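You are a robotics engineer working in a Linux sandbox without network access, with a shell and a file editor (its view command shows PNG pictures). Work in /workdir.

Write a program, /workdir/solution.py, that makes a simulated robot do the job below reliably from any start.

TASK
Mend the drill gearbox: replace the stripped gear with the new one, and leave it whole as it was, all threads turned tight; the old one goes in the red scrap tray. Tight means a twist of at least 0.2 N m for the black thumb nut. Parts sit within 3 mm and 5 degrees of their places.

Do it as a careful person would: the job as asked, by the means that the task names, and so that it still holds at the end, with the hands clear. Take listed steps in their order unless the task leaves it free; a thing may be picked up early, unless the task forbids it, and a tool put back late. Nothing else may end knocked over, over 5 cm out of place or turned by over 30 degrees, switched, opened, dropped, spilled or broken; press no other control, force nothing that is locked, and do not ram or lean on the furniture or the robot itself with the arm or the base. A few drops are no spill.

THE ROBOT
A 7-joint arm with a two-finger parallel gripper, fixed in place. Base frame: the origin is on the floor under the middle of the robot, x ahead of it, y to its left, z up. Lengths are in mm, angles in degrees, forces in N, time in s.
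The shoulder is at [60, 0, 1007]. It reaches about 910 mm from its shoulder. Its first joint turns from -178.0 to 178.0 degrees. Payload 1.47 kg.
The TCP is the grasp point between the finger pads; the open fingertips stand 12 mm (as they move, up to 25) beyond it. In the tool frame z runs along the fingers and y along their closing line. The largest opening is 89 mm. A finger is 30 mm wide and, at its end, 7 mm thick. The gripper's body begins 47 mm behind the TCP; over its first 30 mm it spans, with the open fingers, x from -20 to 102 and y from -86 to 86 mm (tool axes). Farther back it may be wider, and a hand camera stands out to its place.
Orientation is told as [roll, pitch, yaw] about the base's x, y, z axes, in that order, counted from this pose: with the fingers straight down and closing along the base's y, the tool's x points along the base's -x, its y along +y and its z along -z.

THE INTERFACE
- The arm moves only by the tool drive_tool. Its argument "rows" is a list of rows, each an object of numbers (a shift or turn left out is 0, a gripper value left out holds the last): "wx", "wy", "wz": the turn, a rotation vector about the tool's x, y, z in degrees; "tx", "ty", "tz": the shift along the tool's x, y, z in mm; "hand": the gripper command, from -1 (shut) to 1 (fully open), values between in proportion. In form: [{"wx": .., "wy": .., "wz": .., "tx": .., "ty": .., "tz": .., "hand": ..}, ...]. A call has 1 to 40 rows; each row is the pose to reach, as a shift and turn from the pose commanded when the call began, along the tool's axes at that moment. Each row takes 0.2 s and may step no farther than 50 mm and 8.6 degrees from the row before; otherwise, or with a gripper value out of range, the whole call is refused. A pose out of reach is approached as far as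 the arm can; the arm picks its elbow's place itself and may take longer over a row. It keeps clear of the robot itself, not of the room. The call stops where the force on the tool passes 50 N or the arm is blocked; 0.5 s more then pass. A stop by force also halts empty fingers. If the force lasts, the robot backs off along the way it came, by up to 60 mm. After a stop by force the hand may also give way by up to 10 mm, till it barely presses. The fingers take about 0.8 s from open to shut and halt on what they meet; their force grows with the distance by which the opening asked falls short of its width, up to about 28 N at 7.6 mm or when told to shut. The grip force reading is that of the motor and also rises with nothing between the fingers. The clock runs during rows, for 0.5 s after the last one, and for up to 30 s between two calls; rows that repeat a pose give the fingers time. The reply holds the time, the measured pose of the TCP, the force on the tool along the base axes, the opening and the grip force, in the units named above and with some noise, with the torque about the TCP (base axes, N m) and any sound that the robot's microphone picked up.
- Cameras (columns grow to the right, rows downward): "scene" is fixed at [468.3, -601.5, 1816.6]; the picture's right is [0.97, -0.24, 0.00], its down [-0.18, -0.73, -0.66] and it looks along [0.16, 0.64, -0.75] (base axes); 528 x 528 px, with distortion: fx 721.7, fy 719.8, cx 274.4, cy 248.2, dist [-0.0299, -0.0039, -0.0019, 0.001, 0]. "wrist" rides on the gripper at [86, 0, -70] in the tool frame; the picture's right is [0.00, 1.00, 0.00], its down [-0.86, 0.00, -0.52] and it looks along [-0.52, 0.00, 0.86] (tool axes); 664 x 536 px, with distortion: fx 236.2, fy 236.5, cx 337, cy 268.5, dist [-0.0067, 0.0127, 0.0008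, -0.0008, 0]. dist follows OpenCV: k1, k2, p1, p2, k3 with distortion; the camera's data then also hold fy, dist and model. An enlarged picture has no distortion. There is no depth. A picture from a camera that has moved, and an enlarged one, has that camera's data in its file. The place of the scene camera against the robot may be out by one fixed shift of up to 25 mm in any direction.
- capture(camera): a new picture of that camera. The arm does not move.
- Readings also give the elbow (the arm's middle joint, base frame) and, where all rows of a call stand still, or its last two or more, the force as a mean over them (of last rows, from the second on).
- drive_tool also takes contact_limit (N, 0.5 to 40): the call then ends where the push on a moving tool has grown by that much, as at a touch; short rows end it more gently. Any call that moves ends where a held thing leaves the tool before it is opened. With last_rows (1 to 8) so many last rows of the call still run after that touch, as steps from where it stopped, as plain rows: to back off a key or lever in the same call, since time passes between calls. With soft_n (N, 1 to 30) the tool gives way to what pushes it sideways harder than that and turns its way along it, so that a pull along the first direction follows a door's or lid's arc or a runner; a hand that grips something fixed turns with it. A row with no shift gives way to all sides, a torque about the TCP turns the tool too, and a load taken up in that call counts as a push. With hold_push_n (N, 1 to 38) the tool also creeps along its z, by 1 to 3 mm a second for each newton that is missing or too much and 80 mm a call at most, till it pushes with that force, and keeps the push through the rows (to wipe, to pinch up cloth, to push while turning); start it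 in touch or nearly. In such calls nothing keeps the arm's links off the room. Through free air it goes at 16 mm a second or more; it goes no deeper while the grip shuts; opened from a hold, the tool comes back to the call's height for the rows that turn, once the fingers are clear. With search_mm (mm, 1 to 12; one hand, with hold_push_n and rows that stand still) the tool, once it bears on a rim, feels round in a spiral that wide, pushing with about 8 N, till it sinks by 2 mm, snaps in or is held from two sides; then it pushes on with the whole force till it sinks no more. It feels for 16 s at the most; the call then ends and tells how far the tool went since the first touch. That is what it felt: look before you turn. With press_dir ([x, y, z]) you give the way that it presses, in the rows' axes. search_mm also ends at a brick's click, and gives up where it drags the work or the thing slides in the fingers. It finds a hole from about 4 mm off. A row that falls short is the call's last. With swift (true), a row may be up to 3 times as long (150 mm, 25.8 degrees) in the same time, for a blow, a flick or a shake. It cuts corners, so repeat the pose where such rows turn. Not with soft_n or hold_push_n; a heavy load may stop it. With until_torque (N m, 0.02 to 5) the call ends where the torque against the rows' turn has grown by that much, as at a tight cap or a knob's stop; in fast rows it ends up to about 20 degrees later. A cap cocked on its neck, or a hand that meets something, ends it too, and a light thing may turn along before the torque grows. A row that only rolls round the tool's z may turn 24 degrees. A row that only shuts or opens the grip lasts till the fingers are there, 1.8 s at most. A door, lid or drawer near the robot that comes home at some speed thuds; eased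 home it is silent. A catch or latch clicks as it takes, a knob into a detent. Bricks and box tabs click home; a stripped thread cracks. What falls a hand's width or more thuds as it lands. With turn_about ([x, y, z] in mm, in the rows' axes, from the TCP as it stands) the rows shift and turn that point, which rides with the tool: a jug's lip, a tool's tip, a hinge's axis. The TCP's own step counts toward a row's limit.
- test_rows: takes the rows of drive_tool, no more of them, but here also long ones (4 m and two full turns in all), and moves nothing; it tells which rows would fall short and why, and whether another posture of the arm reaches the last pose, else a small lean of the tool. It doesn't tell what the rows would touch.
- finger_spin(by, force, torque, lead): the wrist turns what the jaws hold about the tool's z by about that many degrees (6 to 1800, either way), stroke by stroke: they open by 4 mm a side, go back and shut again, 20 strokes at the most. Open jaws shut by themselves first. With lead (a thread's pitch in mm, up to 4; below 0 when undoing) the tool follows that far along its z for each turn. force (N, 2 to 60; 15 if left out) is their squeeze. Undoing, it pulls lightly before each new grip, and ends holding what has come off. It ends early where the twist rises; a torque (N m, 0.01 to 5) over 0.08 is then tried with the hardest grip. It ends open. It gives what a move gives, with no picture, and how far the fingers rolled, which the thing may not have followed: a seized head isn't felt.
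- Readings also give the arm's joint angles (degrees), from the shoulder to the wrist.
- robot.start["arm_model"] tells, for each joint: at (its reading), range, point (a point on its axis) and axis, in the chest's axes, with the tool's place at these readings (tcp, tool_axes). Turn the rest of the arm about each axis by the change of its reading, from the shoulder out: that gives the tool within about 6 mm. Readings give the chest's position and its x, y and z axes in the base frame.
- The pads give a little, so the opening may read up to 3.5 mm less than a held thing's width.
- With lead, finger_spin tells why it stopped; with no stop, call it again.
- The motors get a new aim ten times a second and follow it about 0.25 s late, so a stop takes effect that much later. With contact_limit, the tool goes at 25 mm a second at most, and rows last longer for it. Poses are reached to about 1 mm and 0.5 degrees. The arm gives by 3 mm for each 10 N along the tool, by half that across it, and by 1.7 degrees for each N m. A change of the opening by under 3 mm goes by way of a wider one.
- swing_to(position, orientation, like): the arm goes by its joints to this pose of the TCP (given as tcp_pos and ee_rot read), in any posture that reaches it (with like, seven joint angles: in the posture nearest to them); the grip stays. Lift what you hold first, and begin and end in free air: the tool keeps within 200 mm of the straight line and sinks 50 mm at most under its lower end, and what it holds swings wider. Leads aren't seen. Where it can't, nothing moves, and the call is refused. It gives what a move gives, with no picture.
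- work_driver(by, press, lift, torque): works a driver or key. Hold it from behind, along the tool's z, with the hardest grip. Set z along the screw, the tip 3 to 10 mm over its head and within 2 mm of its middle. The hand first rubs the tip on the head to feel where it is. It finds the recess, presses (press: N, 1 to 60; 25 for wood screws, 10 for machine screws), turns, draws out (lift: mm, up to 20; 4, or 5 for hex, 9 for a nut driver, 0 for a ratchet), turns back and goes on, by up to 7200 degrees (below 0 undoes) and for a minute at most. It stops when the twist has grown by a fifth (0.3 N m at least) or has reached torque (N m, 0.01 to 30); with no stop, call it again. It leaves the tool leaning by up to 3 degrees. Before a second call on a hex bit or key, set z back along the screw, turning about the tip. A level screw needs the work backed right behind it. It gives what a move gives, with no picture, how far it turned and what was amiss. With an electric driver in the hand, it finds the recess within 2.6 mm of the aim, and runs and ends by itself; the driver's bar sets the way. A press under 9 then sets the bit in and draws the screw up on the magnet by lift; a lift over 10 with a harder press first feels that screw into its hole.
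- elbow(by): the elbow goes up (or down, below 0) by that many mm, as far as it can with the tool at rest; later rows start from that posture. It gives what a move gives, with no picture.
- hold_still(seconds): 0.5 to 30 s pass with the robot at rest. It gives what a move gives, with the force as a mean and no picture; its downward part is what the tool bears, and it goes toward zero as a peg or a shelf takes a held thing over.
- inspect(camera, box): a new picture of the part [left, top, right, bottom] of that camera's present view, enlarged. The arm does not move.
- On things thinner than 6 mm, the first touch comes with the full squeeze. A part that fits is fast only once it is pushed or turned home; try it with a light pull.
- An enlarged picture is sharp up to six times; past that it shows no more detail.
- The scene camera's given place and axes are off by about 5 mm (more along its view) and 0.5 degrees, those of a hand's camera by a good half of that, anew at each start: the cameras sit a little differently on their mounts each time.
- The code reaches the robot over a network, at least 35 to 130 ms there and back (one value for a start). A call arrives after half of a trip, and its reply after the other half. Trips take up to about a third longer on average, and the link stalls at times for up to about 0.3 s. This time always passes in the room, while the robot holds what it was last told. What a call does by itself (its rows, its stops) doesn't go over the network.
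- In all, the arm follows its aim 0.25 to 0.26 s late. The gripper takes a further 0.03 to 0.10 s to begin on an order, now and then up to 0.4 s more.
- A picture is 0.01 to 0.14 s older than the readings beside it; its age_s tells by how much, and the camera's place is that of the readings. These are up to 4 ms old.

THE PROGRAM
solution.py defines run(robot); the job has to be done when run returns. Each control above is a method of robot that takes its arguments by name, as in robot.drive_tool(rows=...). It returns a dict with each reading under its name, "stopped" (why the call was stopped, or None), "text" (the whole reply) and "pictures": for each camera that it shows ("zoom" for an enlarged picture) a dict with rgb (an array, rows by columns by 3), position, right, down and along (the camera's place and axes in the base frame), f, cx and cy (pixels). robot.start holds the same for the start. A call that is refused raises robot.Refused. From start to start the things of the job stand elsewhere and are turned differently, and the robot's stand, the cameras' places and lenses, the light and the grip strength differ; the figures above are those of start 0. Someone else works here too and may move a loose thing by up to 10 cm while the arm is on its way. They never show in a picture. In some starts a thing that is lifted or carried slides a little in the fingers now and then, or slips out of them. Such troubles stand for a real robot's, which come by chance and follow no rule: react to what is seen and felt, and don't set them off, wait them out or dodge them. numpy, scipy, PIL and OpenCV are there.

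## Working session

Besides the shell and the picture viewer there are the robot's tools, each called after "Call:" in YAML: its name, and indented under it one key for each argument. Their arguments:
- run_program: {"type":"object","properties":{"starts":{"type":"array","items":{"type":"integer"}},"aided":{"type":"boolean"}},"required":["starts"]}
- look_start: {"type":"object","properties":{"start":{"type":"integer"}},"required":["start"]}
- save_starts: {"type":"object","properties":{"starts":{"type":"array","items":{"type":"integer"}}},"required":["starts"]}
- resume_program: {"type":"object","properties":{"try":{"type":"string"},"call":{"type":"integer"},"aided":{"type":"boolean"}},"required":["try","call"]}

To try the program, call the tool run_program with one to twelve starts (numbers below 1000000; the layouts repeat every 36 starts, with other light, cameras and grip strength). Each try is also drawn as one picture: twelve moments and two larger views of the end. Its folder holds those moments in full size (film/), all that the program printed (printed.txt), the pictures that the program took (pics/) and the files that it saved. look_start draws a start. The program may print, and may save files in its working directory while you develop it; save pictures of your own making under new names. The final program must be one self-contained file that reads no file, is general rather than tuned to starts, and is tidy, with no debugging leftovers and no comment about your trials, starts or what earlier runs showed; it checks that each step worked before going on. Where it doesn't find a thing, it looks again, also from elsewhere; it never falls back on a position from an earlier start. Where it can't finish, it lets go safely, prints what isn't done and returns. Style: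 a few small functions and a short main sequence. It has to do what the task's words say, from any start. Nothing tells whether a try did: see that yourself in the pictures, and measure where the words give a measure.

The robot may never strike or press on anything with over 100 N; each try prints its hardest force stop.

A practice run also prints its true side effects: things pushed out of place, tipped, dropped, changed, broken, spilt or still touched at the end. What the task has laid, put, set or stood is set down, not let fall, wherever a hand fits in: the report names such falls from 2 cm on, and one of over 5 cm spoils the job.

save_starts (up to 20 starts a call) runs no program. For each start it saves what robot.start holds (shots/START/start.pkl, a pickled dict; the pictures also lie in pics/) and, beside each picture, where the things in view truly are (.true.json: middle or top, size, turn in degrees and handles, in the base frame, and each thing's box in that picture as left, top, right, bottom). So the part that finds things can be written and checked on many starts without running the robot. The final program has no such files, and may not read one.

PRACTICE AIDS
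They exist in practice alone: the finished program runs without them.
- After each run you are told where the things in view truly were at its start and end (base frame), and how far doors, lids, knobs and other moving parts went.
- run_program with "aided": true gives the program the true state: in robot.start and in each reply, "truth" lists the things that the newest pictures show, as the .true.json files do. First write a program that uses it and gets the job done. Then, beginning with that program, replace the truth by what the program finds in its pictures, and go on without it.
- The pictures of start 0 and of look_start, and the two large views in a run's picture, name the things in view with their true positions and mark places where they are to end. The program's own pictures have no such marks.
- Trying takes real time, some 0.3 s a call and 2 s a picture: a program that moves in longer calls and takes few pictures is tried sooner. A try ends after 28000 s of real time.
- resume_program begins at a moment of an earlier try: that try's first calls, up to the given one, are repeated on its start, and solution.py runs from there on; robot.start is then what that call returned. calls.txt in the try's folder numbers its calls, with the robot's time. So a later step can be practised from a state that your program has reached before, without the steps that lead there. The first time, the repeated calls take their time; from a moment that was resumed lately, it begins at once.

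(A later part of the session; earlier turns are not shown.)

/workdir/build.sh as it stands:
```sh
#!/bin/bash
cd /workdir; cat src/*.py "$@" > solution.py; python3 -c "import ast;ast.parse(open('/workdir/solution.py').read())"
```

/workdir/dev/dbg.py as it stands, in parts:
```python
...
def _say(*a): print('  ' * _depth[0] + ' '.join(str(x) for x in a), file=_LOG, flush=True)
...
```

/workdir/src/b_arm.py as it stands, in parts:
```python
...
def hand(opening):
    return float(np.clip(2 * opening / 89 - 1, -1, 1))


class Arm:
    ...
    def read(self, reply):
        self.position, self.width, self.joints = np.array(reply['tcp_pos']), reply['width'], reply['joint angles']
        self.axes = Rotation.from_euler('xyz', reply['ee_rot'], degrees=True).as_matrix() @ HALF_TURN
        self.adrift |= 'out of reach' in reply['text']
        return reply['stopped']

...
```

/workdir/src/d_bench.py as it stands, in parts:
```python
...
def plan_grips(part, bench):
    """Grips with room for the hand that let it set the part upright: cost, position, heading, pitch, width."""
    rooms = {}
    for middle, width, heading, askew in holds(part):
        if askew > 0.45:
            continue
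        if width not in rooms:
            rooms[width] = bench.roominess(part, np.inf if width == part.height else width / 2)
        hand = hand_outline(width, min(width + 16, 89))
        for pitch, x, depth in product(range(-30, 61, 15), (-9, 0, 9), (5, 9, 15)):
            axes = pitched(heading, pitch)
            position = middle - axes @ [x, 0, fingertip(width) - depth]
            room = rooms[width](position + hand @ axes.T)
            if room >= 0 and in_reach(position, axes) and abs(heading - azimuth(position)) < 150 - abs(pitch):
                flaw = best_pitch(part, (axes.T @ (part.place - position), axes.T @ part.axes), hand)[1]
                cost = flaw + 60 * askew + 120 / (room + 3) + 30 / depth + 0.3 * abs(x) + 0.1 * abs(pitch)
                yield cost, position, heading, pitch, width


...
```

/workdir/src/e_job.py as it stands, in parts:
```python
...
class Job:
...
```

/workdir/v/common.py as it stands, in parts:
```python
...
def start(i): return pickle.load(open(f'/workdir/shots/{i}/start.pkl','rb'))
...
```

```bash
cd /workdir && cat src/e_job.py
```

```text
TURNS = np.arange(-135, 136, 15)
STROKE = 120.0


class Job:
    def __init__(self, robot):
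        self.robot, self.arm, self.bench = robot, Arm(robot), None
        self.nuts, self.cover, self.bush, self.double = [thumb_nut(), thumb_nut()], gearbox_cover(), nylon_bush(), double_gear()
        self.old, self.new = gear('stripped gear', 'warm'), gear('new gear', 'brass')
        self.chance = np.random.default_rng(0)

    # Looking

    def guesses(self):
        """Places where the gearbox may be: from the fixed camera, then from the hand as it sweeps the room."""
        anywhere = np.array([300.0, 0.0]), 850, 5
        yield spot_gearbox(View(self.robot.start['pictures']['scene']), *anywhere)
        for direction in (0, 35, -35, 70, -70):
            self.arm.face(SHOULDER[:2] + unit(direction))
            yield spot_gearbox(View(self.robot.capture(camera='scene')['pictures']['scene']), *anywhere)
            self.arm.move(self.arm.aim, direction + 60, 15)
            yield spot_gearbox(self.arm.look(), *anywhere)

    def find_gearbox(self):
        arm = self.arm
        arm.fingers(89)
        for score, middle, axis in self.guesses():
            if score < 0.3:
                continue
            arm.face(middle)
            arm.move(np.r_[middle, BENCH + 310])
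            score, middle, axis = spot_gearbox(arm.look(), middle, 150, 3)
            if score < 0.3:
                continue
            self.bench, views, close = Bench(middle, axis), [], []
            ring = self.bench.at(0, 0, COVER_TOP)
            for view in self.overviews():
                views.append(view.picture)
                close.append(arm.look(ring, 85).picture)
            for v, turn, pitch in (STUD, 90, 0), (STUD, 45, 20), (-STUD, -45, 20), (-STUD, -90, 0):
                heading = self.side_heading(turn)
                arm.move(self.bench.at(0, v, 197) - np.r_[pitch * unit(heading), 0], heading, pitch)
                close.append(arm.look(self.bench.at(0, v / 3, COVER_TOP), 70).picture)
            fitted = calibrate(close, self.bench)
            if fitted:
                arm.mount, self.bench = fitted
                self.bench.chart([View(picture, arm.mount) for picture in views])
                return
            arm.move(np.r_[middle, BENCH + 310])
        raise Stuck('the gearbox was not found')

    def side_heading(self, turn):
        facing = azimuth(self.bench.middle)
        return np.clip(self.bench.out + turn, facing - 135, facing + 135)

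    def overviews(self):
        for side in (-1, 0, 1):
            self.arm.move(self.bench.at(0, 30 * side, 285), self.side_heading(90 * side), 0)
            yield self.arm.look()

    def survey(self):
        """Map the bench afresh."""
        self.rise()
        self.bench.chart(list(self.overviews()))

    def see(self, part, guess, reach, least=0.5):
        """The upright part's place near the guess, from an enlarged picture, or None."""
        place, score = find_rings(self.arm.look(guess, part.rings[1] + reach + 5), guess, part.rings, reach)
        return place if score > least else None

    def seated(self, part):
        """Whether a look from above shows the part on its seat."""
        self.rise()
        place = self.see(part, part.seat, 4, 0.36)
        found = place is not None and np.linalg.norm(place - part.seat) < 2
        part.place, part.axes, part.held = part.seat if found else None, turn_by([0, 0, self.along()]), None
        return found

    def views_round(self, place, radius):
        """Enlarged pictures of the place from four sides."""
        middle = SHOULDER[:2] + np.clip(np.linalg.norm(place[:2] - SHOULDER[:2]), 350, 700) * unit(azimuth(place))
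        turns = np.array([-135, -45, 45, 135]) * (1 if self.arm.heading < azimuth(place) else -1)
        for heading in azimuth(place) + turns:
            self.travel(middle + 40 * unit(heading), heading)
            yield self.arm.look(place, radius)

    def search(self, part):
        """Find the part however it lies: the first clear match, or else the best fair one."""
        possible = self.bench.possibility(part)
        for _ in range(2):
            self.rise()
            self.arm.fingers(89)
            self.survey()
            best = 0.15, None, part.axes
            for guess in self.bench.likely_places(part):
                views = list(self.views_round(guess, 30 + 1.3 * part.radius))
                best = max([best, *locate(part, views, guess, possible)], key=lambda pose: pose[0])
                if best[0] > (0.35 if part.round else 0.22):
                    break
            if best[1] is not None:
                part.lies(*best[1:])
                self.bench.free_at_first |= self.bench.taken(10)
                return
        raise Stuck(f'the {part.name} was not found')

    # Moving

    def rise(self):
        arm = self.arm
        if arm.aim[2] < self.bench.z + TRAVEL - 1:
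            arm.move(np.r_[arm.aim[:2], self.bench.z + TRAVEL], step=25)

    def travel(self, position, heading, pitch=0):
        """Go to travelling height over the position."""
        self.rise()
        self.arm.move(np.r_[position[:2], self.bench.z + TRAVEL], heading, pitch)

    def reach_for(self, position, heading, opening, pitch=0):
        """Bring the empty hand over the position, true to its commanded pose."""
        self.travel(position, heading, pitch)
        if self.arm.adrift:
            self.arm.swing(self.arm.pose, self.arm.joints)
        self.arm.fingers(opening)

    def check_grip(self):
        if self.arm.width < 3:
            raise Dropped

    def grip(self, part, position, width):
        """Come down on the part and shut the fingers on it. False if they don't get that width between them."""
        arm, opening = self.arm, self.arm.width
        top = np.vstack(part.faces(part.place, part.axes))[:, 2].max()
        arm.move(np.r_[position[:2], top + 28], step=25)
        arm.move(position, step=5, contact_limit=6)
        if arm.position[2] < position[2] + 4:
            arm.fingers(0)
        if -4.5 < arm.width - width < 2 + 0.05 * width:
            centred = part.place + arm.axes[:, 1] * (arm.axes[:, 1] @ (arm.position - position))
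            part.held = (centred - arm.position) @ arm.axes, arm.axes.T @ part.axes
        else:
            arm.fingers(opening)
        part.place = None
        return part.held is not None

    def lower(self, part, position, heading, pitch=0, slack=12):
        """Carry the part there, set it down by touch and let go. False if something is in the way."""
        arm = self.arm
        self.rise()
        arm.move(np.r_[position[:2], min(arm.aim[2], self.bench.z + TRAVEL + 50)], heading, pitch)
        arm.move(position + UP * 60)
        arm.move(position - UP * 12, step=5, contact_limit=4)
        self.check_grip()
        if arm.position[2] > position[2] + slack:
            return False
        part.place, part.axes = arm.position + arm.axes @ part.held[0], arm.axes @ part.held[1]
        arm.fingers(arm.width + 14)
        part.held = None
        return True

    def park(self, part):
        """Set the held part down on a free piece of the mat, as upright as the hand allows."""
        bench, hand = self.bench, hand_outline(self.arm.width, self.arm.width + 14)
        pitch, _ = best_pitch(part, part.held, hand)
        outline = np.vstack([hand, *part.faces(*part.held)])
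        height = 0.1 - (outline @ pitched(0, pitch)[2]).min()
        for slack in (12, 12, 60):
            spots = bench.cells[::4, ::4][bench.mat[::4, ::4]]
            spots = spots[np.abs(np.linalg.norm(spots - SHOULDER[:2], axis=1) - 520) < 170]
            positions = np.column_stack([spots, np.full(len(spots), bench.z + height)])
            costs = 0.04 * np.linalg.norm(spots - self.arm.aim[:2], axis=1)
            _, position, heading = bench.best_pose(positions, azimuth(bench.middle) + TURNS, pitch, outline, costs)
            if self.lower(part, position, heading, pitch, slack):
                part.place = part.place if bench.stands(part) else None
                return
            self.survey()
        raise Stuck(f'there is no room for the {part.name}')

    def approach(self, part):
        """The room, position and heading for taking the upright part by its top."""
        position = part.place + UP * part.grip
        turns = TURNS if part.round else wrap(bearing(part.axes[:, 0]) - azimuth(position) + np.array([0, 180]))
        return self.bench.best_pose(position[None], azimuth(position) + turns, 0, hand_outline(part.width, part.opening), 0, part)

    def pick(self, part):
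        """Take the part that stands on the mat by its top, if it is still there and the hand can get at it."""
        self.reach_for(*self.approach(part)[1:], part.opening)
        part.place = self.see(part, part.place, 12)
        if part.place is None:
            return False
        room, position, heading = self.approach(part)
        if room < 3 or not in_reach(position, tool_axes(heading)):
            return False
        self.travel(position, heading)
        self.arm.move(position + UP * 50)
        part.place = self.see(part, part.place, 4)
        return part.place is not None and self.grip(part, part.place + UP * part.grip, part.width)

    def relay(self, part):
        """Take the part as it lies and set it down in the open."""
        arm, plans = self.arm, list(plan_grips(part, self.bench))
        if not plans:
            part.place = None
            return
        _, position, heading, pitch, width = min(plans, key=lambda plan: plan[0] + self.chance.uniform(0, 10))
        self.reach_for(position, heading, width + 16, pitch)
        if self.grip(part, position, width):
            if arm.move(arm.aim + UP * 50, step=5, contact_limit=20):
                arm.move(position, step=5, contact_limit=20)
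                arm.fingers(width + 16)
                part.held = None
            else:
                arm.move(np.r_[arm.aim[:2], self.bench.z + TRAVEL + 50], step=25)
                self.park(part)

    def fetch(self, part):
        """Take the part upright by its top, wherever and however it lies."""
        for _ in range(10):
            if part.place is None:
                self.search(part)
            if self.bench.stands(part) and self.pick(part):
                return
            if part.place is not None:
                self.relay(part)
        raise Stuck(f'the {part.name} could not be picked up')

    # The steps of the job

    def along(self, reverse=False):
        """The heading along the gearbox that turns the wrist least, or the other one."""
        return self.bench.out + (90 if (self.bench.out < azimuth(self.bench.middle)) != reverse else -90)

    def grip_seated(self, part, heading):
        self.reach_for(part.seat, heading, part.opening)
        if not self.grip(part, part.seat + UP * part.grip, part.width):
            raise Dropped

    def take_out(self, part):
        self.grip_seated(part, self.along())
        self.arm.move(self.arm.aim + UP * (part.entry + 3), step=8)
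        self.check_grip()

    def unscrew(self, nut):
        arm, facing = self.arm, azimuth(nut.seat)
        self.grip_seated(nut, facing - STROKE)
        for stroke in range(18):
            arm.roll(facing + STROKE, 2 * STROKE / 360 * (stroke < 9), opening=0)
            if stroke >= 8:
                position = arm.aim
                if not arm.move(position + UP * 12, step=3, contact_limit=5):
                    return self.check_grip()
                arm.move(position)
            arm.roll(facing - STROKE, opening=nut.opening)
        raise Stuck('a thumb nut does not come off')

    def scrap(self, part):
        """Lay the held part in the tray, once a look from above has shown that the tray is still there."""
        bench, hand = self.bench, hand_outline(part.width, part.opening)
        for _ in range(4):
            if bench.tray is not None:
                position = np.r_[bench.tray, bench.z + 4 + part.height + part.grip]
                heading = bench.best_pose(position[None] + UP * 10, azimuth(position) + TURNS, 0, hand)[2]
                self.travel(position, heading)
                tray = bench.find_tray([self.arm.look()])
                if tray is not None and np.linalg.norm(tray - bench.tray) < 15:
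                    if self.lower(part, np.r_[tray, position[2]], heading):
                        return
            self.survey()
        raise Stuck('the scrap tray was not found')

    def remove(self, part, loosen, put):
        """Take the part off the gearbox and put it away, going after it if it slips from the fingers."""
        take = loosen
        for _ in range(6):
            try:
                take(part)
                return put(part)
            except Dropped:
                part.held = None
                self.reach_for(part.seat, self.along(), part.opening)
                take = loosen if self.seated(part) else self.fetch
        raise Stuck(f'the {part.name} keeps slipping')

    def see_held(self, part):
        """Correct the held part's place by a look; it may have slid down in the fingers. False if it doesn't show."""
        arm, (held, axes) = self.arm, part.held
        view = arm.look(arm.position + arm.axes @ held, part.rings[1] + 14)
        place, score = find_rings(view, arm.position + arm.axes @ held, part.rings, 8)
        eye, seen = (np.array([view.position, place]) - arm.position) @ arm.axes
        if seen[0] > held[0] + 1.5:
            seen = eye + (seen - eye) * (held[0] - eye[0]) / (seen[0] - eye[0])
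        if score > 0.45:
            part.held = seen, axes
        return score > 0.45

    def insert(self, part, heading, rest):
        """Bring the held part down its shaft or studs. False if it doesn't get to rest so high over its seat."""
        arm, axes = self.arm, tool_axes(heading)
        self.travel(part.seat, heading)
        arm.move(part.seat - axes @ part.held[0] + UP * (part.entry + 12), step=15)
        self.check_grip()
        if not self.see_held(part):
            return False
        wanted = part.seat - axes @ part.held[0] + UP * rest
        arm.move(np.r_[wanted[:2], arm.aim[2]])
        for _ in range(3):
            arm.move(np.r_[arm.aim[:2], wanted[2] - 3], step=4, contact_limit=8)
            self.check_grip()
            if np.linalg.norm(arm.position[:2] - wanted[:2]) > 3.5:
                break
            if arm.position[2] < wanted[2] + 3:
                return True
            if not arm.feel():
                break
        arm.move(np.r_[arm.aim[:2], wanted[2] + part.entry + 3], step=8)
        return False

    def fit(self, part, fasten=None):
        """Fetch the part and bring it to its seat; if it jams or slips, take it afresh."""
        for _ in range(6):
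            try:
                self.fetch(part)
                reverse = not part.round and part.held[1][0, 0] < 0
                heading = azimuth(part.seat) + STROKE if fasten else self.along(reverse)
                if not self.insert(part, heading, 6 if fasten else 0):
                    self.park(part)
                    continue
                self.arm.fingers(part.opening)
                if fasten:
                    fasten(part)
                if self.seated(part):
                    return
            except Dropped:
                part.held = None
        raise Stuck(f'the {part.name} does not go in')

    def tighten(self, nut):
        arm, facing = self.arm, azimuth(nut.seat)
        lowest = nut.seat[2] + nut.grip
        arm.move(np.r_[nut.seat[:2], lowest + 5.5])
        for _ in range(14):
            if arm.roll(facing - STROKE, -min(2 * STROKE / 360, arm.aim[2] - lowest), opening=0, until_torque=0.22):
                break
            self.check_grip()
            arm.roll(facing + STROKE, opening=nut.opening)
        arm.roll(facing, opening=nut.opening)
        for torque in (0.3, 0.25, 0.22):
            stopped = arm.read(self.robot.finger_spin(by=90, torque=torque, force=28, lead=1))
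            arm.accept()
            if stopped and 'torque' in stopped:
                return arm.fingers(nut.opening)
        raise Stuck('a thumb nut does not get tight')

    def find_gears(self):
        """Find the seats in the open gearbox: the bush tops the stripped gear, beside the double gear."""
        bush, double = self.bush, self.double
        for reverse in (False, True):
            self.reach_for(self.bench.middle, self.along(reverse), 89)
            view = self.arm.look(self.bench.at(0, 0, 118), 40)
            for side in (1, -1):
                bush.seat, first = find_rings(view, self.bench.at(0, 16.5 * side, 119), bush.rings, 4)
                double.seat, second = find_rings(view, self.bench.at(0, -18 * side, 116), double.rings, 4)
                if min(first, second) > 0.5:
                    self.old.seat = self.new.seat = bush.seat - UP * bush.height
                    bush.place, double.place, self.old.place = bush.seat, double.seat, self.old.seat
                    return
        raise Stuck('the gears were not found in the gearbox')

    def open_gearbox(self):
        self.bench.parts = [*self.nuts, self.cover, self.bush, self.double, self.old, self.new]
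        for part in self.bench.parts:
            part.axes = turn_by([0, 0, self.along()])
        for part, v, top in (self.nuts[0], -STUD, NUT_TOP), (self.nuts[1], STUD, NUT_TOP), (self.cover, 0, COVER_TOP):
            part.place = part.seat = self.bench.at(0, v, top)
        for nut in self.nuts:
            self.remove(nut, self.unscrew, self.park)
        self.remove(self.cover, self.take_out, self.park)

    def scrap_stripped_gear(self):
        self.find_gears()
        for part in (self.bush, self.double):
            self.remove(part, self.take_out, self.park)
        self.remove(self.old, self.take_out, self.scrap)

    def fit_gears(self):
        for part in (self.new, self.double, self.bush):
            self.fit(part)

    def close_gearbox(self):
        self.fit(self.cover)
        for nut in self.nuts:
            self.fit(nut, self.tighten)

    def withdraw(self):
        """Set down what is still held, and take the hand clear of the work."""
        if self.bench is not None:
            for part in self.bench.parts:
                if part.held is not None and abs(self.arm.width - part.width) < 5:
                    with suppress(Stuck, Dropped):
                        self.park(part)
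            self.rise()
            self.arm.move(self.bench.at(-120, 0, 300), pitch=0)


def run(robot):
    job = Job(robot)
    steps = [job.find_gearbox, job.open_gearbox, job.scrap_stripped_gear, job.fit_gears, job.close_gearbox]
    try:
        while steps:
            steps[0]()
            del steps[0]
    except (Stuck, robot.Refused) as trouble:
        print(f'Stopped: {trouble}. Not done:', ', '.join(step.__name__.replace('_', ' ') for step in steps))
    job.withdraw()
```

```bash
cd /workdir && cat dev/dbg.py dev/loop.py && cat tools/rec.sh tools/ev.sh tools/lg.sh && ls runs | tail -20 && nproc
```

```text
# ---- practice only ----
import pickle as _pickle, functools as _ft, traceback as _tb
np.set_printoptions(precision=2, suppress=True, linewidth=250)
_LOG = open('log.txt', 'w'); _CALLS = []; _depth = [0]; _last = {}
def _say(*a): print('  ' * _depth[0] + ' '.join(str(x) for x in a), file=_LOG, flush=True)
def _fmt(x):
    if isinstance(x, Part): return x.name
    if isinstance(x, (float, np.floating)): return f'{x:.2f}'
    if isinstance(x, np.ndarray): return str(x) if x.size < 9 else f'<{x.shape}>'
    if isinstance(x, (tuple, list)): return '(' + ', '.join(_fmt(y) for y in x[:6]) + ')'
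    if isinstance(x, (View, Job, Arm, Bench, dict)): return '.'
    return getattr(x, "__name__", str(x)[:60])
def _trace(f, name):
    @_ft.wraps(f)
    def g(*a, **k):
        _say('>', name, _fmt(a), k or ''); _depth[0] += 1
        try:
            r = f(*a, **k)
        except Exception as e:
            _depth[0] -= 1; _say('!', name, repr(e)); raise
        _depth[0] -= 1
        if r is not None: _say('<', name, _fmt(r))
        return r
    return g
def _brief(f, name):
    @_ft.wraps(f)
    def g(*a, **k):
        r = f(*a, **k); _say('=', name, _fmt(a), '->', _fmt(r)); return r
    return g
for _n, _f in list(vars(Job).items()):
    if callable(_f) and _n not in ('__init__', 'along', 'side_heading', 'rise', 'check_grip', 'guesses', 'overviews', 'blobs', 'travel', 'views_round', 'reach_for', 'approach'): setattr(Job, _n, _trace(_f, _n))
_fr = find_rings; _frb = _brief(find_rings, 'rings'); _cal = calibrate
def calibrate(*a):
    global find_rings
    find_rings = _fr; r = _cal(*a); find_rings = _frb
    _say('= calibrate', r and (r[0], r[1].middle, r[1].out, r[1].z)); return r
_loc = locate
def locate(part, views, guess, possible):
    R = _loc(part, views, guess, possible); r = max(R + [(-1, guess, np.eye(3))], key=lambda x: x[0])
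    _say('= locate', part.name, 'guess', guess, f'-> score {r[0]:.2f} middle', r[1] - r[2][:, 2] * part.height / 2, f'tilt {np.degrees(np.arccos(r[2][2, 2].clip(-1, 1))):.0f}'); return R
Bench.likely_places = _brief(Bench.likely_places, 'likely'); _bp = best_pitch
find_rings = _frb; spot_gearbox = _brief(spot_gearbox, 'spot'); Bench.best_pose = _brief(Bench.best_pose, 'best_pose')
class _Proxy:
    def __init__(s, robot): s._r = robot; s.start = robot.start; s.Refused = robot.Refused
    def __getattr__(s, name):
        def call(**k):
            r = getattr(s._r, name)(**k); n = len(_CALLS) + 1
            _CALLS.append((name, k, {a: ({c: {x: y for x, y in p.items() if x != 'rgb'} for c, p in b.items()} if a == 'pictures' else b) for a, b in r.items()}))
            if name == 'hold_still': pass
            elif name == 'test_rows': _say(f'#{n} test', {a: b for a, b in r.items() if a != 'pictures'})
            elif 'tcp_pos' in r:
                _last.update(r); rows = k.get('rows', [])
                _say(f'#{n} {name[:5]}', len(rows), {a: b for a, b in k.items() if a not in ('rows', 'like')} or '', 't', r['clock'], 'p', r['tcp_pos'], 'r', r['ee_rot'], 'F', r['ft_force'], 'Tz', r['wrist_torque'][2], 'w', r['width'], 'q', [round(q) for q in r['joint angles'][2::4]],
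                     (r['stopped'] or '')[:75], *[l[:140] for l in r['text'].split('\n') if l.startswith(('out of', 'sound', 'heard', 'strokes', 'fingers rolled')) or 'thud' in l or 'click' in l or 'crack' in l])
            else:
                _say(f'#{n} {name}', [(t['name'][:12], t.get('centre'), t['yaw'], t.get('tilt')) for t in r.get('truth', []) if not t['name'].startswith(('dry', 'lamp', 'scrap', 'refl', 'gearbox leaf', 'blue', 'red'))])
            return r
        return call
_run = run
def run(robot):
    try: _run(_Proxy(robot))
    except Exception as e:
        _say(_tb.format_exc()); print('EXC', repr(e), 'call', len(_CALLS))
    _pickle.dump(_CALLS, open('calls.pkl', 'wb'))


# ---- practice only: self-made drops, recovered in closed loop ----
def run(robot):
    job = Job(robot); job.find_gearbox()
    bench, arm = job.bench, job.arm
    rng = np.random.default_rng(int(abs(arm.mount.sum()) * 1e6))
    def drop(part, near):
        job.rise()
        if near:
            target = arm.aim + np.r_[rng.normal(0, 9, 2), -5]
        else:
            spots = bench.cells[bench.mat & ~bench.within(70, 120) & (np.abs(bench.uv[..., 1]) < 190) & (bench.uv[..., 0] > -140) & (bench.sheet < -60)]
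            spots = spots[(bench.roominess()(np.c_[spots, np.full(len(spots), bench.z + 0.1)][:, None]) >= 36) & (np.linalg.norm(spots - SHOULDER[:2], axis=1) < 720)]
            pitch = rng.choice([60, 75]) if part.round else 0
            outline = np.vstack([hand_outline(arm.width, arm.width + 20), *part.faces(*part.held)])
            low = -(outline @ pitched(0, pitch)[2]).min() + rng.uniform(15, 45)
            _, target, heading = bench.best_pose(np.c_[spots, np.full(len(spots), bench.z + low)], azimuth(bench.middle) + TURNS, pitch, outline, rng.uniform(0, 3, len(spots)))
            job.travel(target, heading, pitch); arm.move(target, step=20)
        d = (target - arm.aim) @ tool_axes(arm.heading, arm.pose[4:])
        arm.read(robot.drive_tool(rows=[dict(tx=d[0] * k / 2, ty=d[1] * k / 2, tz=d[2] * k / 2, hand=hand(arm.width + 20)) for k in (1, 2)])); arm.accept()
        robot.hold_still(seconds=2); _say('DROP', part.name, 'near' if near else 'mat')
        raise Dropped
    plain = job.remove
    def test(part, loosen, put):
        todo = [rng.random() < (0.5 if not part.round else 0.7)]
        def take(part):
            loosen(part)
            if todo.pop() if todo else False: drop(part, rng.random() < (0.45 if part.round else 1) and part is not job.new)
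        try: plain(part, take, put); _say('RESULT', part.name, 'ok')
        except Stuck as e:
            _say('RESULT', part.name, e); print(e)
            if part.held is not None or part is job.cover: raise
    job.remove = test
    job.open_gearbox(); job.scrap_stripped_gear()
    test(job.new, job.fetch, job.park)
    job.survey()
#!/bin/bash
# recovery events of tries: tools/rec.sh 029_start0 ...
for t in "$@"; do echo "== $t"; grep -E "DROP|^ *RESULT|= locate|< seated|> relay|< grip False|^ *! (search|fetch|park)|= plan|blocked|passed its|out of reach" /workdir/runs/$t/log.txt | python3 -c "
import sys,re
out=[]
for l in sys.stdin:
    l=l.strip()
    m=re.match(r'= locate .* guess \[(.*?)\] -> score (\S+) middle \[(.*?)\] tilt (\d+)',l)
    if m: l='L%s@%s t%s'%(m[2],','.join(str(round(float(x))) for x in m[3].split()),m[4])
    l=re.sub(r' r \[.*\] F',' F',l); l=re.sub(r' +',' ',l).replace('> relay','relay').replace('< seated','seated').replace('thumb ','')
    l=re.sub(r'relay \(.*','relay',l)
    out.append(('\n' if l.startswith('DROP') else '')+l[:110])
print(' | '.join(out))"; done
#!/bin/bash
# events in a run: tools/ev.sh 026
for d in /workdir/runs/$1_start*; do echo "== $(basename $d): $(cat $d/printed.txt | head -3 | tr '\n' ' ' | cut -c1-150)"; grep -n -E "^ *! |left the tool|thud|> survey|blocked|passed its|False|hold_push|out of reach" $d/log.txt | sed -e 's/; the commanded.*//' -e 's/ r \[.*\] F/ F/' -e 's/  */ /g' | cut -c1-${2:-170} | head -${3:-14}; done
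#!/bin/bash
# tools/lg.sh try from to [name] : compact log, truth only for the named thing
python3 - "$@" <<'PY'
import sys,re
t,a,b=sys.argv[1:4]; name=sys.argv[4] if len(sys.argv)>4 else 'zzz'
for l in open(f'/workdir/runs/{t}/log.txt').read().split('\n')[int(a)-1:int(b)]:
    if re.search(r'#\d+ (inspect|capture)',l): l=l.split('[')[0]+' '.join(x for x in re.findall(r"\('[^)]*\)",l) if name in x)
    if re.search(r'best_pose|> approach|< see|> see',l): continue
    l=re.sub(r'; the commanded.*|stopped in row|: the force on the tool.*| Tz \S+','',l); l=re.sub(r'(?<=\S)  +',' ',l)
    print(l[:190])
PY
026_start38
026_start39
026_start40
026_start41
026_start42
027_start0
027_start3
028_start1
028_start15
028_start17
028_start2
028_start4
028_start5
028_start6
028_start7
028_start9
029_start0
029_start2
029_start5
029_start7
2
```

```bash
cd /workdir && ./build.sh dev/dbg.py
```

```text
(no output)
```

Call:
run_program:
  starts: [0,1,12,14]
  aided: true

```text
start 0: the program ran to its end; ended at 670 s after 353 calls; force stops 0; side effects: none; picture: runs/030_start0/film.png
truly, at the start (base frame, mm): new gear middle [606.0, 314.0, 754.0], turned -102.0 degrees; gearbox cover middle [715.0, 180.0, 858.0], turned -90.0 degrees; black thumb nut middle [715.0, 241.0, 875.0], turned -90.0 degrees; black thumb nut middle [715.0, 119.0, 875.0], turned -90.0 degrees; scrap top [615.0, 0.0, 744.0], turned -87.0 degrees; red scrap tray middle [615.0, 0.0, 752.0], turned -87.0 degrees
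truly, at the end (base frame, mm): gearbox cover middle [716.0, 179.0, 858.0], turned -90.0 degrees; black thumb nut middle [715.0, 241.0, 875.0], turned -163.0 degrees; black thumb nut middle [715.0, 119.0, 875.0], turned 106.0 degrees; stripped gear middle [614.0, 0.0, 758.0], turned 180.0 degrees; scrap top [615.0, 0.0, 744.0], turned -87.0 degrees; red scrap tray middle [615.0, 0.0, 752.0], turned -87.0 degrees; gearbox leaflet middle [943.0, 119.0, 873.0], turned -73.0 degrees; dry cell middle [640.0, -160.0, 765.0], turned -65.0 degrees

start 1: the program ran to its end; ended at 723 s after 371 calls; force stops 0; side effects: none; picture: runs/030_start1/film.png
truly, at the start (base frame, mm): new gear middle [854.0, 97.0, 754.0], turned -167.0 degrees; gearbox cover middle [715.0, 130.0, 858.0], turned -90.0 degrees; black thumb nut middle [715.0, 191.0, 875.0], turned -90.0 degrees; black thumb nut middle [715.0, 69.0, 875.0], turned -90.0 degrees; scrap top [615.0, -50.0, 744.0], turned -87.0 degrees; red scrap tray middle [615.0, -50.0, 752.0], turned -87.0 degrees; dry cell middle [640.0, -210.0, 765.0], turned -65.0 degrees
truly, at the end (base frame, mm): gearbox cover middle [716.0, 130.0, 858.0], turned -90.0 degrees; black thumb nut middle [715.0, 191.0, 875.0], turned -63.0 degrees; black thumb nut middle [715.0, 69.0, 875.0], turned 66.0 degrees; stripped gear middle [613.0, -50.0, 758.0], turned 175.0 degrees; scrap top [615.0, -50.0, 744.0], turned -87.0 degrees; red scrap tray middle [615.0, -50.0, 752.0], turned -87.0 degrees; dry cell middle [640.0, -210.0, 765.0], turned -65.0 degrees

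start 12: the program ran to its end; ended at 1172 s after 618 calls; force stops 0; side effects: none; picture: runs/030_start12/film.png
truly, at the start (base frame, mm): new gear middle [722.0, -45.0, 754.0], turned 170.0 degrees; gearbox cover middle [615.0, 130.0, 858.0], turned -90.0 degrees; black thumb nut middle [615.0, 191.0, 875.0], turned -90.0 degrees; black thumb nut middle [615.0, 69.0, 875.0], turned -90.0 degrees; scrap top [515.0, -50.0, 744.0], turned -87.0 degrees
truly, at the end (base frame, mm): gearbox cover middle [616.0, 129.0, 859.0], turned -90.0 degrees; black thumb nut middle [650.0, 268.0, 747.0], turned 108.0 degrees; black thumb nut middle [615.0, 69.0, 875.0], turned -158.0 degrees; stripped gear middle [512.0, -48.0, 758.0], turned 173.0 degrees; scrap top [515.0, -50.0, 744.0], turned -87.0 degrees; red scrap tray middle [515.0, -50.0, 752.0], turned -87.0 degrees; dry cell middle [540.0, -210.0, 765.0], turned -65.0 degrees
Stopped: the thumb nut could not be picked up. Not done: close gearbox

start 14: the program ran to its end; ended at 698 s after 356 calls; force stops 0; side effects: none; picture: runs/030_start14/film.png
truly, at the start (base frame, mm): new gear middle [708.0, -54.0, 754.0], turned -164.0 degrees; gearbox cover middle [665.0, 130.0, 858.0], turned -90.0 degrees; black thumb nut middle [665.0, 191.0, 875.0], turned -90.0 degrees; black thumb nut middle [665.0, 69.0, 875.0], turned -90.0 degrees; scrap top [565.0, -50.0, 744.0], turned -87.0 degrees; dry cell middle [590.0, -210.0, 765.0], turned -65.0 degrees; lamp head middle [575.0, -300.0, 758.0], turned 90.0 degrees; reflector middle [545.0, -390.0, 748.0], turned 90.0 degrees; dry cell middle [680.0, -205.0, 765.0], turned -90.0 degrees
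truly, at the end (base frame, mm): gearbox cover middle [665.0, 131.0, 858.0], turned -91.0 degrees; black thumb nut middle [665.0, 191.0, 875.0], turned -43.0 degrees; black thumb nut middle [665.0, 69.0, 875.0], turned 118.0 degrees; stripped gear middle [563.0, -52.0, 758.0], turned 172.0 degrees; scrap top [565.0, -50.0, 744.0], turned -87.0 degrees; red scrap tray middle [565.0, -50.0, 752.0], turned -87.0 degrees; gearbox leaflet middle [927.0, 61.0, 873.0], turned -84.0 degrees; dry cell middle [590.0, -210.0, 765.0], turned -65.0 degrees
```

```bash
cd /workdir && tools/ev.sh 030 170 30; grep -E "= locate" runs/030_start*/log.txt | cut -c1-170
```

```text
== 030_start0: 
206: > survey (.) 
== 030_start1: 
207: > survey (.) 
233: < pick False
== 030_start12: Stopped: the thumb nut could not be picked up. Not done: close gearbox 
202: > survey (.) 
323: < grip False
324: < pick False
328: > survey (.) 
416: < see_held False
417: < insert False
431: > survey (.) 
580: #395 drive 12 t 747.0 p [631.8, 215.7, 948.9] F [-0.2, -0.4, 0.8] Tz -0.04 w 0.0 q [20, -86] stopped in row 10: the held thing left the tool
581: ! insert Dropped()
586: > survey (.) 
607: > survey (.) 
627: > survey (.) 
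647: > survey (.) 
667: > survey (.) 
687: > survey (.) 
707: > survey (.) 
727: > survey (.) 
747: > survey (.) 
767: > survey (.) 
785: ! fetch Stuck('the thumb nut could not be picked up')
786: ! fit Stuck('the thumb nut could not be picked up')
787:! close_gearbox Stuck('the thumb nut could not be picked up')
== 030_start14: 
206: > survey (.) 
338: #236 drive 3 {'hold_push_n': 8, 'search_mm': 3} t 444.7 p [664.6, 147.4, 871.5] F [0.7, -0.8, 1.1] Tz 0.0 w 18.7 q [43, -59] stopped in row 3: it sank and bears agai
runs/030_start0/log.txt:        = locate new gear guess [603.27 315.15 753.77] -> score 0.75 middle [605.94 315.15 753.22] tilt 2
runs/030_start1/log.txt:        = locate new gear guess [856.04  97.21 753.78] -> score 0.77 middle [854.17  96.33 754.21] tilt 2
runs/030_start12/log.txt:        = locate new gear guess [723.74 -46.58 754.15] -> score 0.76 middle [721.67 -44.67 754.01] tilt 2
runs/030_start12/log.txt:        = locate bush guess [720.44  46.41 746.65] -> score 0.91 middle [720.15  48.01 746.27] tilt 179
runs/030_start12/log.txt:        = locate cover guess [548.6  303.86 768.15] -> score 0.38 middle [547.7  293.23 771.06] tilt 0
runs/030_start12/log.txt:        = locate thumb nut guess [647.72 268.18 747.65] -> score 0.74 middle [650.17 267.67 746.95] tilt 177
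runs/030_start12/log.txt:        = locate thumb nut guess [647.72 268.18 747.65] -> score 0.73 middle [650.24 267.58 747.15] tilt 178
runs/030_start12/log.txt:        = locate thumb nut guess [647.72 268.18 747.65] -> score 0.72 middle [650.3  267.8  746.76] tilt 179
runs/030_start12/log.txt:        = locate thumb nut guess [647.72 268.18 747.65] -> score 0.71 middle [650.27 267.72 746.7 ] tilt 177
runs/030_start12/log.txt:        = locate thumb nut guess [647.72 268.18 747.65] -> score 0.72 middle [650.11 267.47 747.33] tilt 177
runs/030_start12/log.txt:        = locate thumb nut guess [647.72 268.18 747.65] -> score 0.71 middle [650.16 267.62 747.14] tilt 178
runs/030_start12/log.txt:        = locate thumb nut guess [647.72 268.18 747.65] -> score 0.71 middle [650.58 267.74 746.83] tilt 177
runs/030_start12/log.txt:        = locate thumb nut guess [647.72 268.18 747.65] -> score 0.70 middle [650.12 267.49 747.03] tilt 177
runs/030_start12/log.txt:        = locate thumb nut guess [647.72 268.18 747.65] -> score 0.71 middle [650.36 267.35 746.88] tilt 177
runs/030_start12/log.txt:        = locate thumb nut guess [647.72 268.18 747.65] -> score 0.72 middle [650.   267.36 747.19] tilt 176
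runs/030_start14/log.txt:        = locate new gear guess [710.34 -55.27 754.1 ] -> score 0.73 middle [708.87 -53.14 753.32] tilt 3
```

```bash
cd /workdir && tools/lg.sh 030_start12 305 335 bush; echo ...; tools/lg.sh 030_start12 385 432 cover; echo ...; tools/lg.sh 030_start12 562 610 nut
```

```text
        #214 drive 11 t 410.6 p [716.4, 149.6, 951.4] r [-0.1, 0.0, -167.6] F [1.1, -0.3, 0.4] w 28.3 q [12, 4] 
        #215 drive 1 t 411.9 p [716.5, 149.4, 950.6] r [0.0, 0.0, -167.2] F [-0.2, -0.4, 0.1] w 30.0 q [12, 4] 
          #217 inspect ('nylon bush', [717.0, 148.0, 746.0], -167.0, 0)
          = rings (., [716.58 148.28 753.15], (4.30, 9.60), 12) -> ([717.44 148. 753.15], 0.99)
        #218 drive 1 t 414.0 p [717.2, 148.8, 950.6] r [0.0, 0.0, -167.2] F [0.1, 0.3, -0.1] w 30.0 q [12, 3] 
        #219 drive 4 t 415.4 p [717.3, 148.8, 817.9] r [0.0, 0.0, -167.2] F [0.1, 0.1, 0.5] w 30.0 q [11, 4] 
          #221 inspect ('nylon bush', [717.0, 148.0, 746.0], -167.0, 0)
          = rings (., [717.44 148. 753.15], (4.30, 9.60), 4) -> ([716.8 148.53 753.15], 0.98)
        > grip (., bush, [716.8 148.53 766.65], 18.90) 
          #222 drive 2 t 417.6 p [717.2, 148.9, 780.0] r [0.0, -0.1, -167.2] F [1.0, 0.7, 0.7] w 30.0 q [10, 5] 
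          #223 drive 3 {'contact_limit': 6} t 418.8 p [717.0, 148.5, 766.0] r [0.0, 0.0, -167.2] F [-0.1, 0.4, -0.2] w 30.0 q [12, 6] 
          #224 drive 1 t 420.0 p [716.9, 148.6, 765.9] r [0.0, 0.0, -167.2] F [-0.3, -0.2, -1.2] w 0.0 q [12, 6] 
          #225 drive 1 t 421.2 p [716.9, 148.6, 766.0] r [0.0, 0.0, -167.2] F [0.0, 0.1, 1.1] w 30.2 q [12, 6] 
        < grip False
      < pick False
      > search (., bush) 
        #226 drive 8 t 423.6 p [715.6, 148.9, 951.1] r [0.0, 0.0, -167.2] F [-0.5, -0.3, 0.3] w 30.2 q [12, 4] 
        #227 drive 1 t 424.9 p [715.4, 148.3, 950.8] r [0.0, 0.0, -167.2] F [0.1, 0.3, 0.0] w 89.0 q [12, 4] 
        > survey (.) 
          #228 drive 14 t 428.4 p [615.6, 100.2, 1025.3] r [-0.1, -0.3, 90.1] F [0.5, -0.3, -0.6] w 89.0 q [-3, 99] 
          #230 capture ('nylon bush', [720.0, 48.0, 746.0], -166.0, 0)
          #231 drive 13 t 432.7 p [615.2, 129.2, 1025.6] r [-0.1, 0.1, -179.7] F [-0.4, -0.6, -0.6] w 89.0 q [8, 14] 
          #233 capture ('nylon bush', [720.0, 48.0, 746.0], -166.0, 0)
          #234 drive 13 t 437.1 p [615.3, 160.3, 1024.9] r [0.1, 0.1, -89.7] F [-0.8, 0.1, -0.3] w 89.0 q [19, -70] 
          #236 capture ('nylon bush', [720.0, 48.0, 746.0], -166.0, 0)
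        = likely (., bush) -> ([720.44 46.41 746.65], [426.29 90.46 746.65], [432.18 126.48 746.65], [615.17 130.07 850.15], [615. 180.07 850.15], [615.33 80.07 850.15])
...
> close_gearbox (.) 
  > fit (., cover) 
    > fetch (., cover) 
      > pick (., cover) 
        #271 drive 7 t 497.0 p [491.1, 137.4, 950.5] r [-0.2, 0.2, -137.2] F [0.9, 0.3, -0.6] w 29.5 q [16, -26] 
        #272 drive 1 t 498.4 p [491.3, 136.9, 950.6] r [-0.2, 0.2, -137.2] F [0.8, 1.2, -0.1] w 88.6 q [15, -26] 
          #274 inspect 
          = rings (., [490.28 136.57 796.15], (4, 7), 12) -> ([491.16 136.45 796.15], 0.98)
        #275 drive 1 t 500.4 p [492.0, 136.4, 950.4] r [-0.2, 0.2, -137.2] F [-0.2, 0.6, -0.2] w 88.6 q [15, -26] 
        #276 drive 4 t 501.8 p [491.4, 138.2, 825.6] r [0.0, -0.2, -137.2] F [0.3, -0.3, -0.1] w 88.6 q [15, -22] 
          #278 inspect 
          = rings (., [491.16 136.45 796.15], (4, 7), 4) -> ([490.34 136.61 796.15], 0.98)
        > grip (., cover, [490.34 136.61 776.15], 70) 
          #279 drive 1 t 503.8 p [490.5, 139.1, 823.8] r [0.0, -0.1, -137.2] F [-0.2, -0.1, -0.2] w 88.6 q [15, -22] 
          #280 drive 10 {'contact_limit': 6} t 506.4 p [490.8, 137.2, 776.6] r [0.0, -0.1, -137.2] F [0.1, 0.7, -0.1] w 88.6 q [14, -20] 
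          #281 drive 1 t 508.1 p [490.4, 137.2, 776.1] r [0.0, -0.1, -137.2] F [0.0, 0.0, 0.6] w 69.9 q [14, -20] 
        < grip True
      < pick True
    > insert (., cover, 90.19, 0) 
      #282 drive 7 t 510.1 p [490.5, 137.7, 950.0] r [0.0, -0.2, -137.2] F [0.2, -1.1, -2.3] w 69.9 q [15, -26] 
      #283 drive 7 t 512.1 p [615.4, 130.1, 949.8] r [-0.2, -0.1, -90.0] F [0.3, 0.2, -1.9] w 69.9 q [16, -73] 
      #284 drive 3 t 513.3 p [615.7, 130.9, 913.6] r [-0.2, -0.1, -90.1] F [0.2, 0.1, -1.2] w 69.9 q [16, -72] 
        #286 inspect 
        = rings (., [615.67 130.55 933.95], (4, 7), 8) -> ([615.3 122.33 933.95], 0.28)
    < insert False
    > park (., cover) 
      > lower (., cover, [548.64 291.86 776.29], 58.19, 0, 12) 
        #287 drive 2 t 518.3 p [614.1, 129.9, 949.4] r [-0.2, -0.1, -90.1] F [0.1, 0.1, -2.0] w 69.9 q [16, -73] 
        #288 drive 5 t 519.9 p [548.8, 292.5, 947.0] r [0.1, 0.0, -121.5] F [0.6, 0.1, -1.9] w 69.9 q [17, -23] 
        #289 drive 3 t 521.3 p [549.0, 292.1, 836.2] r [0.0, 0.0, -121.9] F [0.4, -0.4, -2.1] w 69.9 q [16, -21] 
        #290 drive 15 {'contact_limit': 4} t 524.3 p [548.5, 293.0, 788.1] r [0.0, 0.0, -122.0] F [-0.2, -0.2, -2.3] w 69.9 q [15, -20] 12
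        #291 drive 1 t 525.3 p [549.6, 292.4, 788.4] r [0.0, 0.0, -122.0] F [0.4, -0.7, 0.0] w 83.5 q [15, -20] 
      < lower True
    > fetch (., cover) 
      > search (., cover) 
        #292 drive 7 t 527.3 p [548.5, 292.0, 949.9] r [0.0, 0.0, -122.0] F [-0.1, 0.2, 0.2] w 83.5 q [17, -23] 
        #293 drive 1 t 528.3 p [548.8, 292.2, 949.4] r [0.0, 0.0, -122.0] F [0.6, -0.2, 0.4] w 88.9 q [17, -23] 
        > survey (.) 
          #294 drive 20 t 532.9 p [615.8, 99.8, 1026.2] r [-0.1, -0.1, 90.2] F [0.6, 0.1, 0.1] w 88.9 q [-6, 99] 
...
          #386 inspect 
          = rings (., [668.75 267.29 755.15], (3.25, 12.50), 12) -> ([669.67 268. 755.15], 0.82)
        #387 drive 3 t 735.0 p [669.4, 267.9, 950.5] r [0.0, -0.1, -126.1] F [-0.3, 0.7, -0.1] w 35.7 q [9, -27] 
        #388 drive 4 t 736.6 p [667.0, 268.8, 818.3] r [0.0, -0.1, -126.1] F [-1.1, 0.3, 0.4] w 35.7 q [9, -26] 
          #390 inspect 
          = rings (., [669.67 268. 755.15], (3.25, 12.50), 4) -> ([669.02 268.23 755.15], 0.85)
        > grip (., thumb nut, [669.02 268.23 766.65], 25.50) 
          #391 drive 2 t 739.0 p [668.6, 269.6, 783.2] r [0.0, -0.1, -126.1] F [0.4, -0.1, -0.3] w 35.7 q [8, -26] 
          #392 drive 4 {'contact_limit': 6} t 740.3 p [669.3, 268.9, 765.9] r [0.0, -0.1, -126.1] F [0.1, -0.4, 0.1] w 35.7 q [8, -26] 
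          #393 drive 1 t 741.5 p [669.3, 269.0, 766.0] r [0.0, -0.1, -126.1] F [0.1, 0.6, 0.3] w 25.4 q [8, -26] 
        < grip True
      < pick True
    > insert (., thumb nut, 139.00, 6) 
      #394 drive 8 t 744.5 p [671.0, 268.0, 949.8] r [0.0, -0.1, -126.1] F [-0.4, -0.4, 0.4] w 25.4 q [9, -27] 
      #395 drive 12 t 747.0 p [631.8, 215.7, 948.9] r [0.1, -0.1, -67.1] F [-0.2, -0.4, 0.8] w 0.0 q [20, -86] 10: the held thing left the tool
    ! insert Dropped()
    > fetch (., thumb nut) 
      > search (., thumb nut) 
        #396 drive 1 t 748.6 p [631.7, 215.7, 950.9] r [0.1, -0.1, -67.1] F [0.2, -0.8, -0.3] w 0.0 q [20, -86] 
        #397 drive 1 t 750.2 p [631.7, 215.7, 951.0] r [0.1, -0.1, -67.1] F [0.3, 0.6, 0.6] w 88.8 q [20, -86] 
        > survey (.) 
          #398 drive 14 t 753.6 p [623.1, 157.0, 988.4] r [-0.1, 0.1, -168.9] F [0.1, -0.4, -0.1] w 88.8 q [4, 6] 
          #399 drive 14 t 757.0 p [614.8, 100.0, 1026.1] r [-0.1, -0.2, 89.7] F [-0.6, -0.2, 1.1] w 88.8 q [-10, 98] 
          #401 capture 
          #402 drive 13 t 761.3 p [615.0, 129.7, 1026.1] r [0.1, 0.0, -179.9] F [-0.8, -0.5, 0.1] w 88.8 q [2, 14] 
          #404 capture 
          #405 drive 13 t 765.7 p [615.2, 159.6, 1025.4] r [-0.2, 0.0, -89.9] F [0.6, -0.1, -0.5] w 88.8 q [14, -71] 
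          #407 capture 
        = likely (., thumb nut) -> ([647.72 268.18 747.65], [615. 180.07 875.15], [615.17 130.07 875.15], [615.33 80.07 875.15])
        #408 drive 10 t 769.9 p [611.0, 281.2, 950.6] r [0.1, 0.1, -20.7] F [0.2, -0.6, -0.1] w 88.8 q [26, -124] 
        #410 inspect 
        #411 drive 13 t 774.4 p [661.3, 305.1, 949.4] r [-0.4, 0.1, -111.0] F [-0.2, -0.2, 0.0] w 88.8 q [9, -40] 
        #413 inspect 
        #414 drive 13 t 778.7 p [686.0, 254.1, 950.2] r [-0.1, -0.3, 159.4] F [0.7, 0.2, -0.3] w 88.8 q [-5, 41] 
        #416 inspect 
        #417 drive 13 t 783.1 p [633.9, 230.4, 950.1] r [0.2, -0.1, 69.1] F [-0.3, 0.6, 0.4] w 88.8 q [-21, 126] 
        #419 inspect 
        = locate thumb nut guess [647.72 268.18 747.65] -> score 0.74 middle [650.17 267.67 746.95] tilt 177
      > relay (., thumb nut) 
      > search (., thumb nut) 
        #420 drive 1 t 796.3 p [633.9, 230.8, 949.8] r [0.2, -0.1, 69.3] F [0.1, -0.6, 0.1] w 88.8 q [-21, 126] 
        > survey (.) 
          #421 drive 4 t 798.5 p [614.3, 97.1, 1026.3] r [0.3, -0.1, 89.9] F [0.0, -0.4, 0.2] w 88.8 q [-22, 95] 
          #423 capture 
          #424 drive 13 t 803.6 p [615.5, 129.8, 1026.1] r [0.1, -0.2, -179.9] F [-1.1, 0.2, 0.3] w 88.8 q [-13, 10] 
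```

View /workdir/runs/030_start12/film.png

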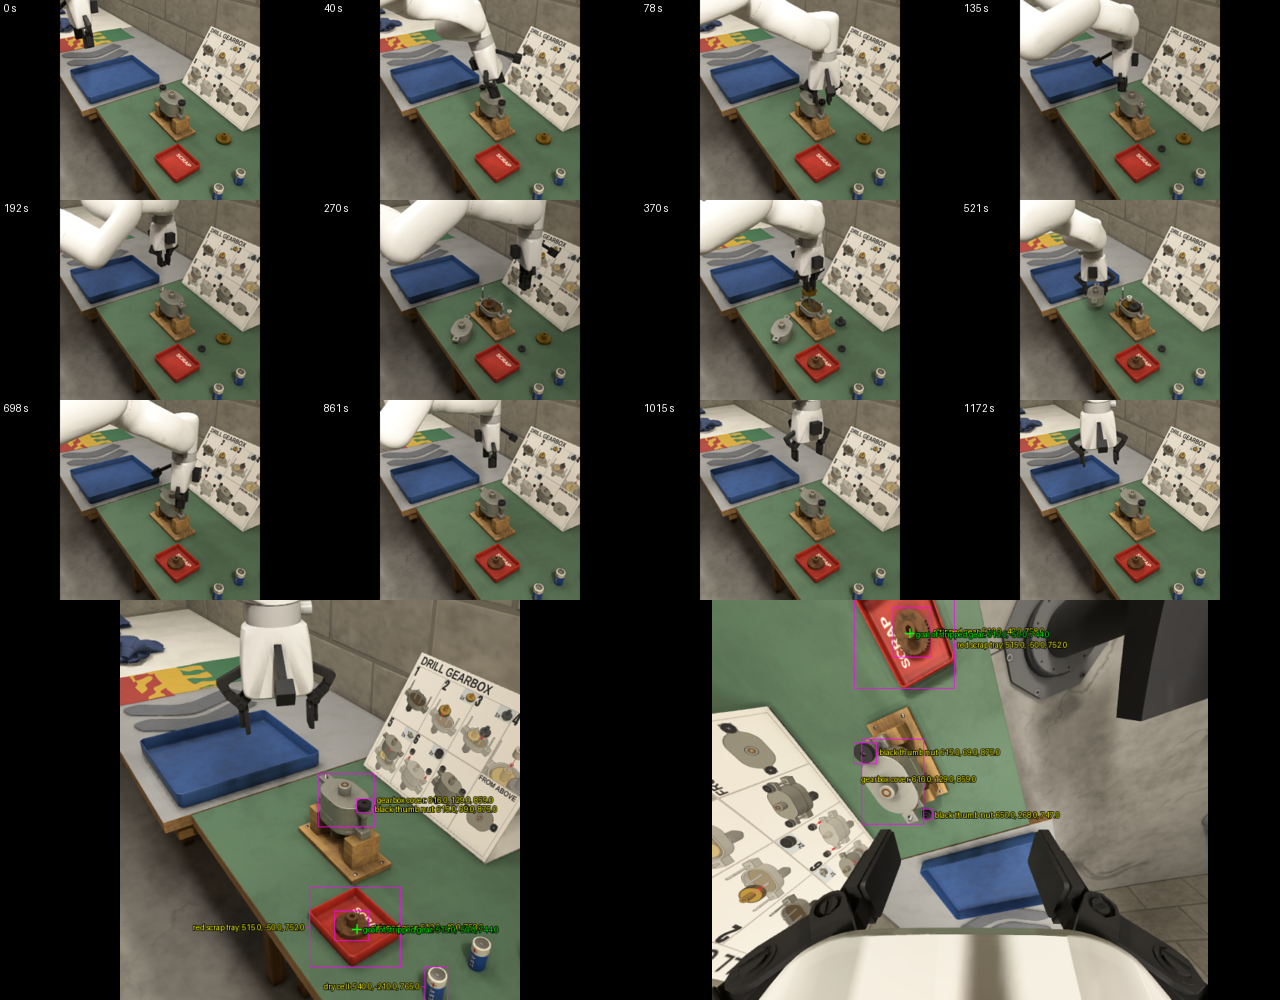

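```bash
cd /workdir && python3 - <<'E'
import re
p='src/d_bench.py'; s=open(p).read()
s=s.replace("(-9, 0, 9), (5, 9, 15)):","(-10, 0, 10), (1, 5, 9, 15)):")
open(p,'w').write(s)
E
cat > dev/slip.py <<'E'


# ---- practice only: the fingers are opened at random while carrying ----
_job_init, _plain_grip, _plain_unscrew, _plain_lower = Job.__init__, Job.grip, Job.unscrew, Job.lower
class _Slipper:
    P = 0.22
    def __init__(s, robot):
        s._r = robot; s.start = robot.start; s.Refused = robot.Refused; s.due = None; s.clock = 0; s.width = 0; s.count = 0
        s.rng = np.random.default_rng(int(robot.start['pictures']['wrist']['rgb'].sum()) + 1)
    def arm(s, part):
        s.due = None
        if s.count < 4 and s.rng.random() < s.P: s.due, s.name = s.clock + s.rng.uniform(0.8, 4.5), part.name
    def __getattr__(s, name):
        def call(**k):
            rows = k.get('rows')
            if name == 'drive_tool' and any('hand' in row for row in rows): s.due = None
            if name == 'drive_tool' and s.due is not None and len(k) == 1 and s.clock + 0.2 * len(rows) > s.due:
                n = max(int((s.due - s.clock) / 0.2) - 1, 0); s.due = None; s.count += 1
                rows = rows[:n] + [dict(row, hand=hand(min(s.width + 9, 89))) for row in rows[n:n + 3]]
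                s._r.drive_tool(rows=rows); s._r.hold_still(seconds=0.5)
                r = s._r.drive_tool(rows=[dict(hand=-1)]); _say('DROP', s.name, r['tcp_pos'], r['width'])
                r = dict(r, stopped='the held thing left the tool')
            else: r = getattr(s._r, name)(**k)
            if 'clock' in r: s.clock, s.width = r['clock'], r.get('width', s.width)
            return r
        return call
def __init__(self, robot): _job_init(self, _Slipper(robot))
def grip(self, part, *a):
    r = _plain_grip(self, part, *a)
    if r: self.robot.arm(part)
    return r
def unscrew(self, nut): _plain_unscrew(self, nut); self.robot.arm(nut)
Job.__init__, Job.grip, Job.unscrew = __init__, grip, unscrew
E
./build.sh dev/slip.py dev/dbg.py
```

```text
(no output)
```

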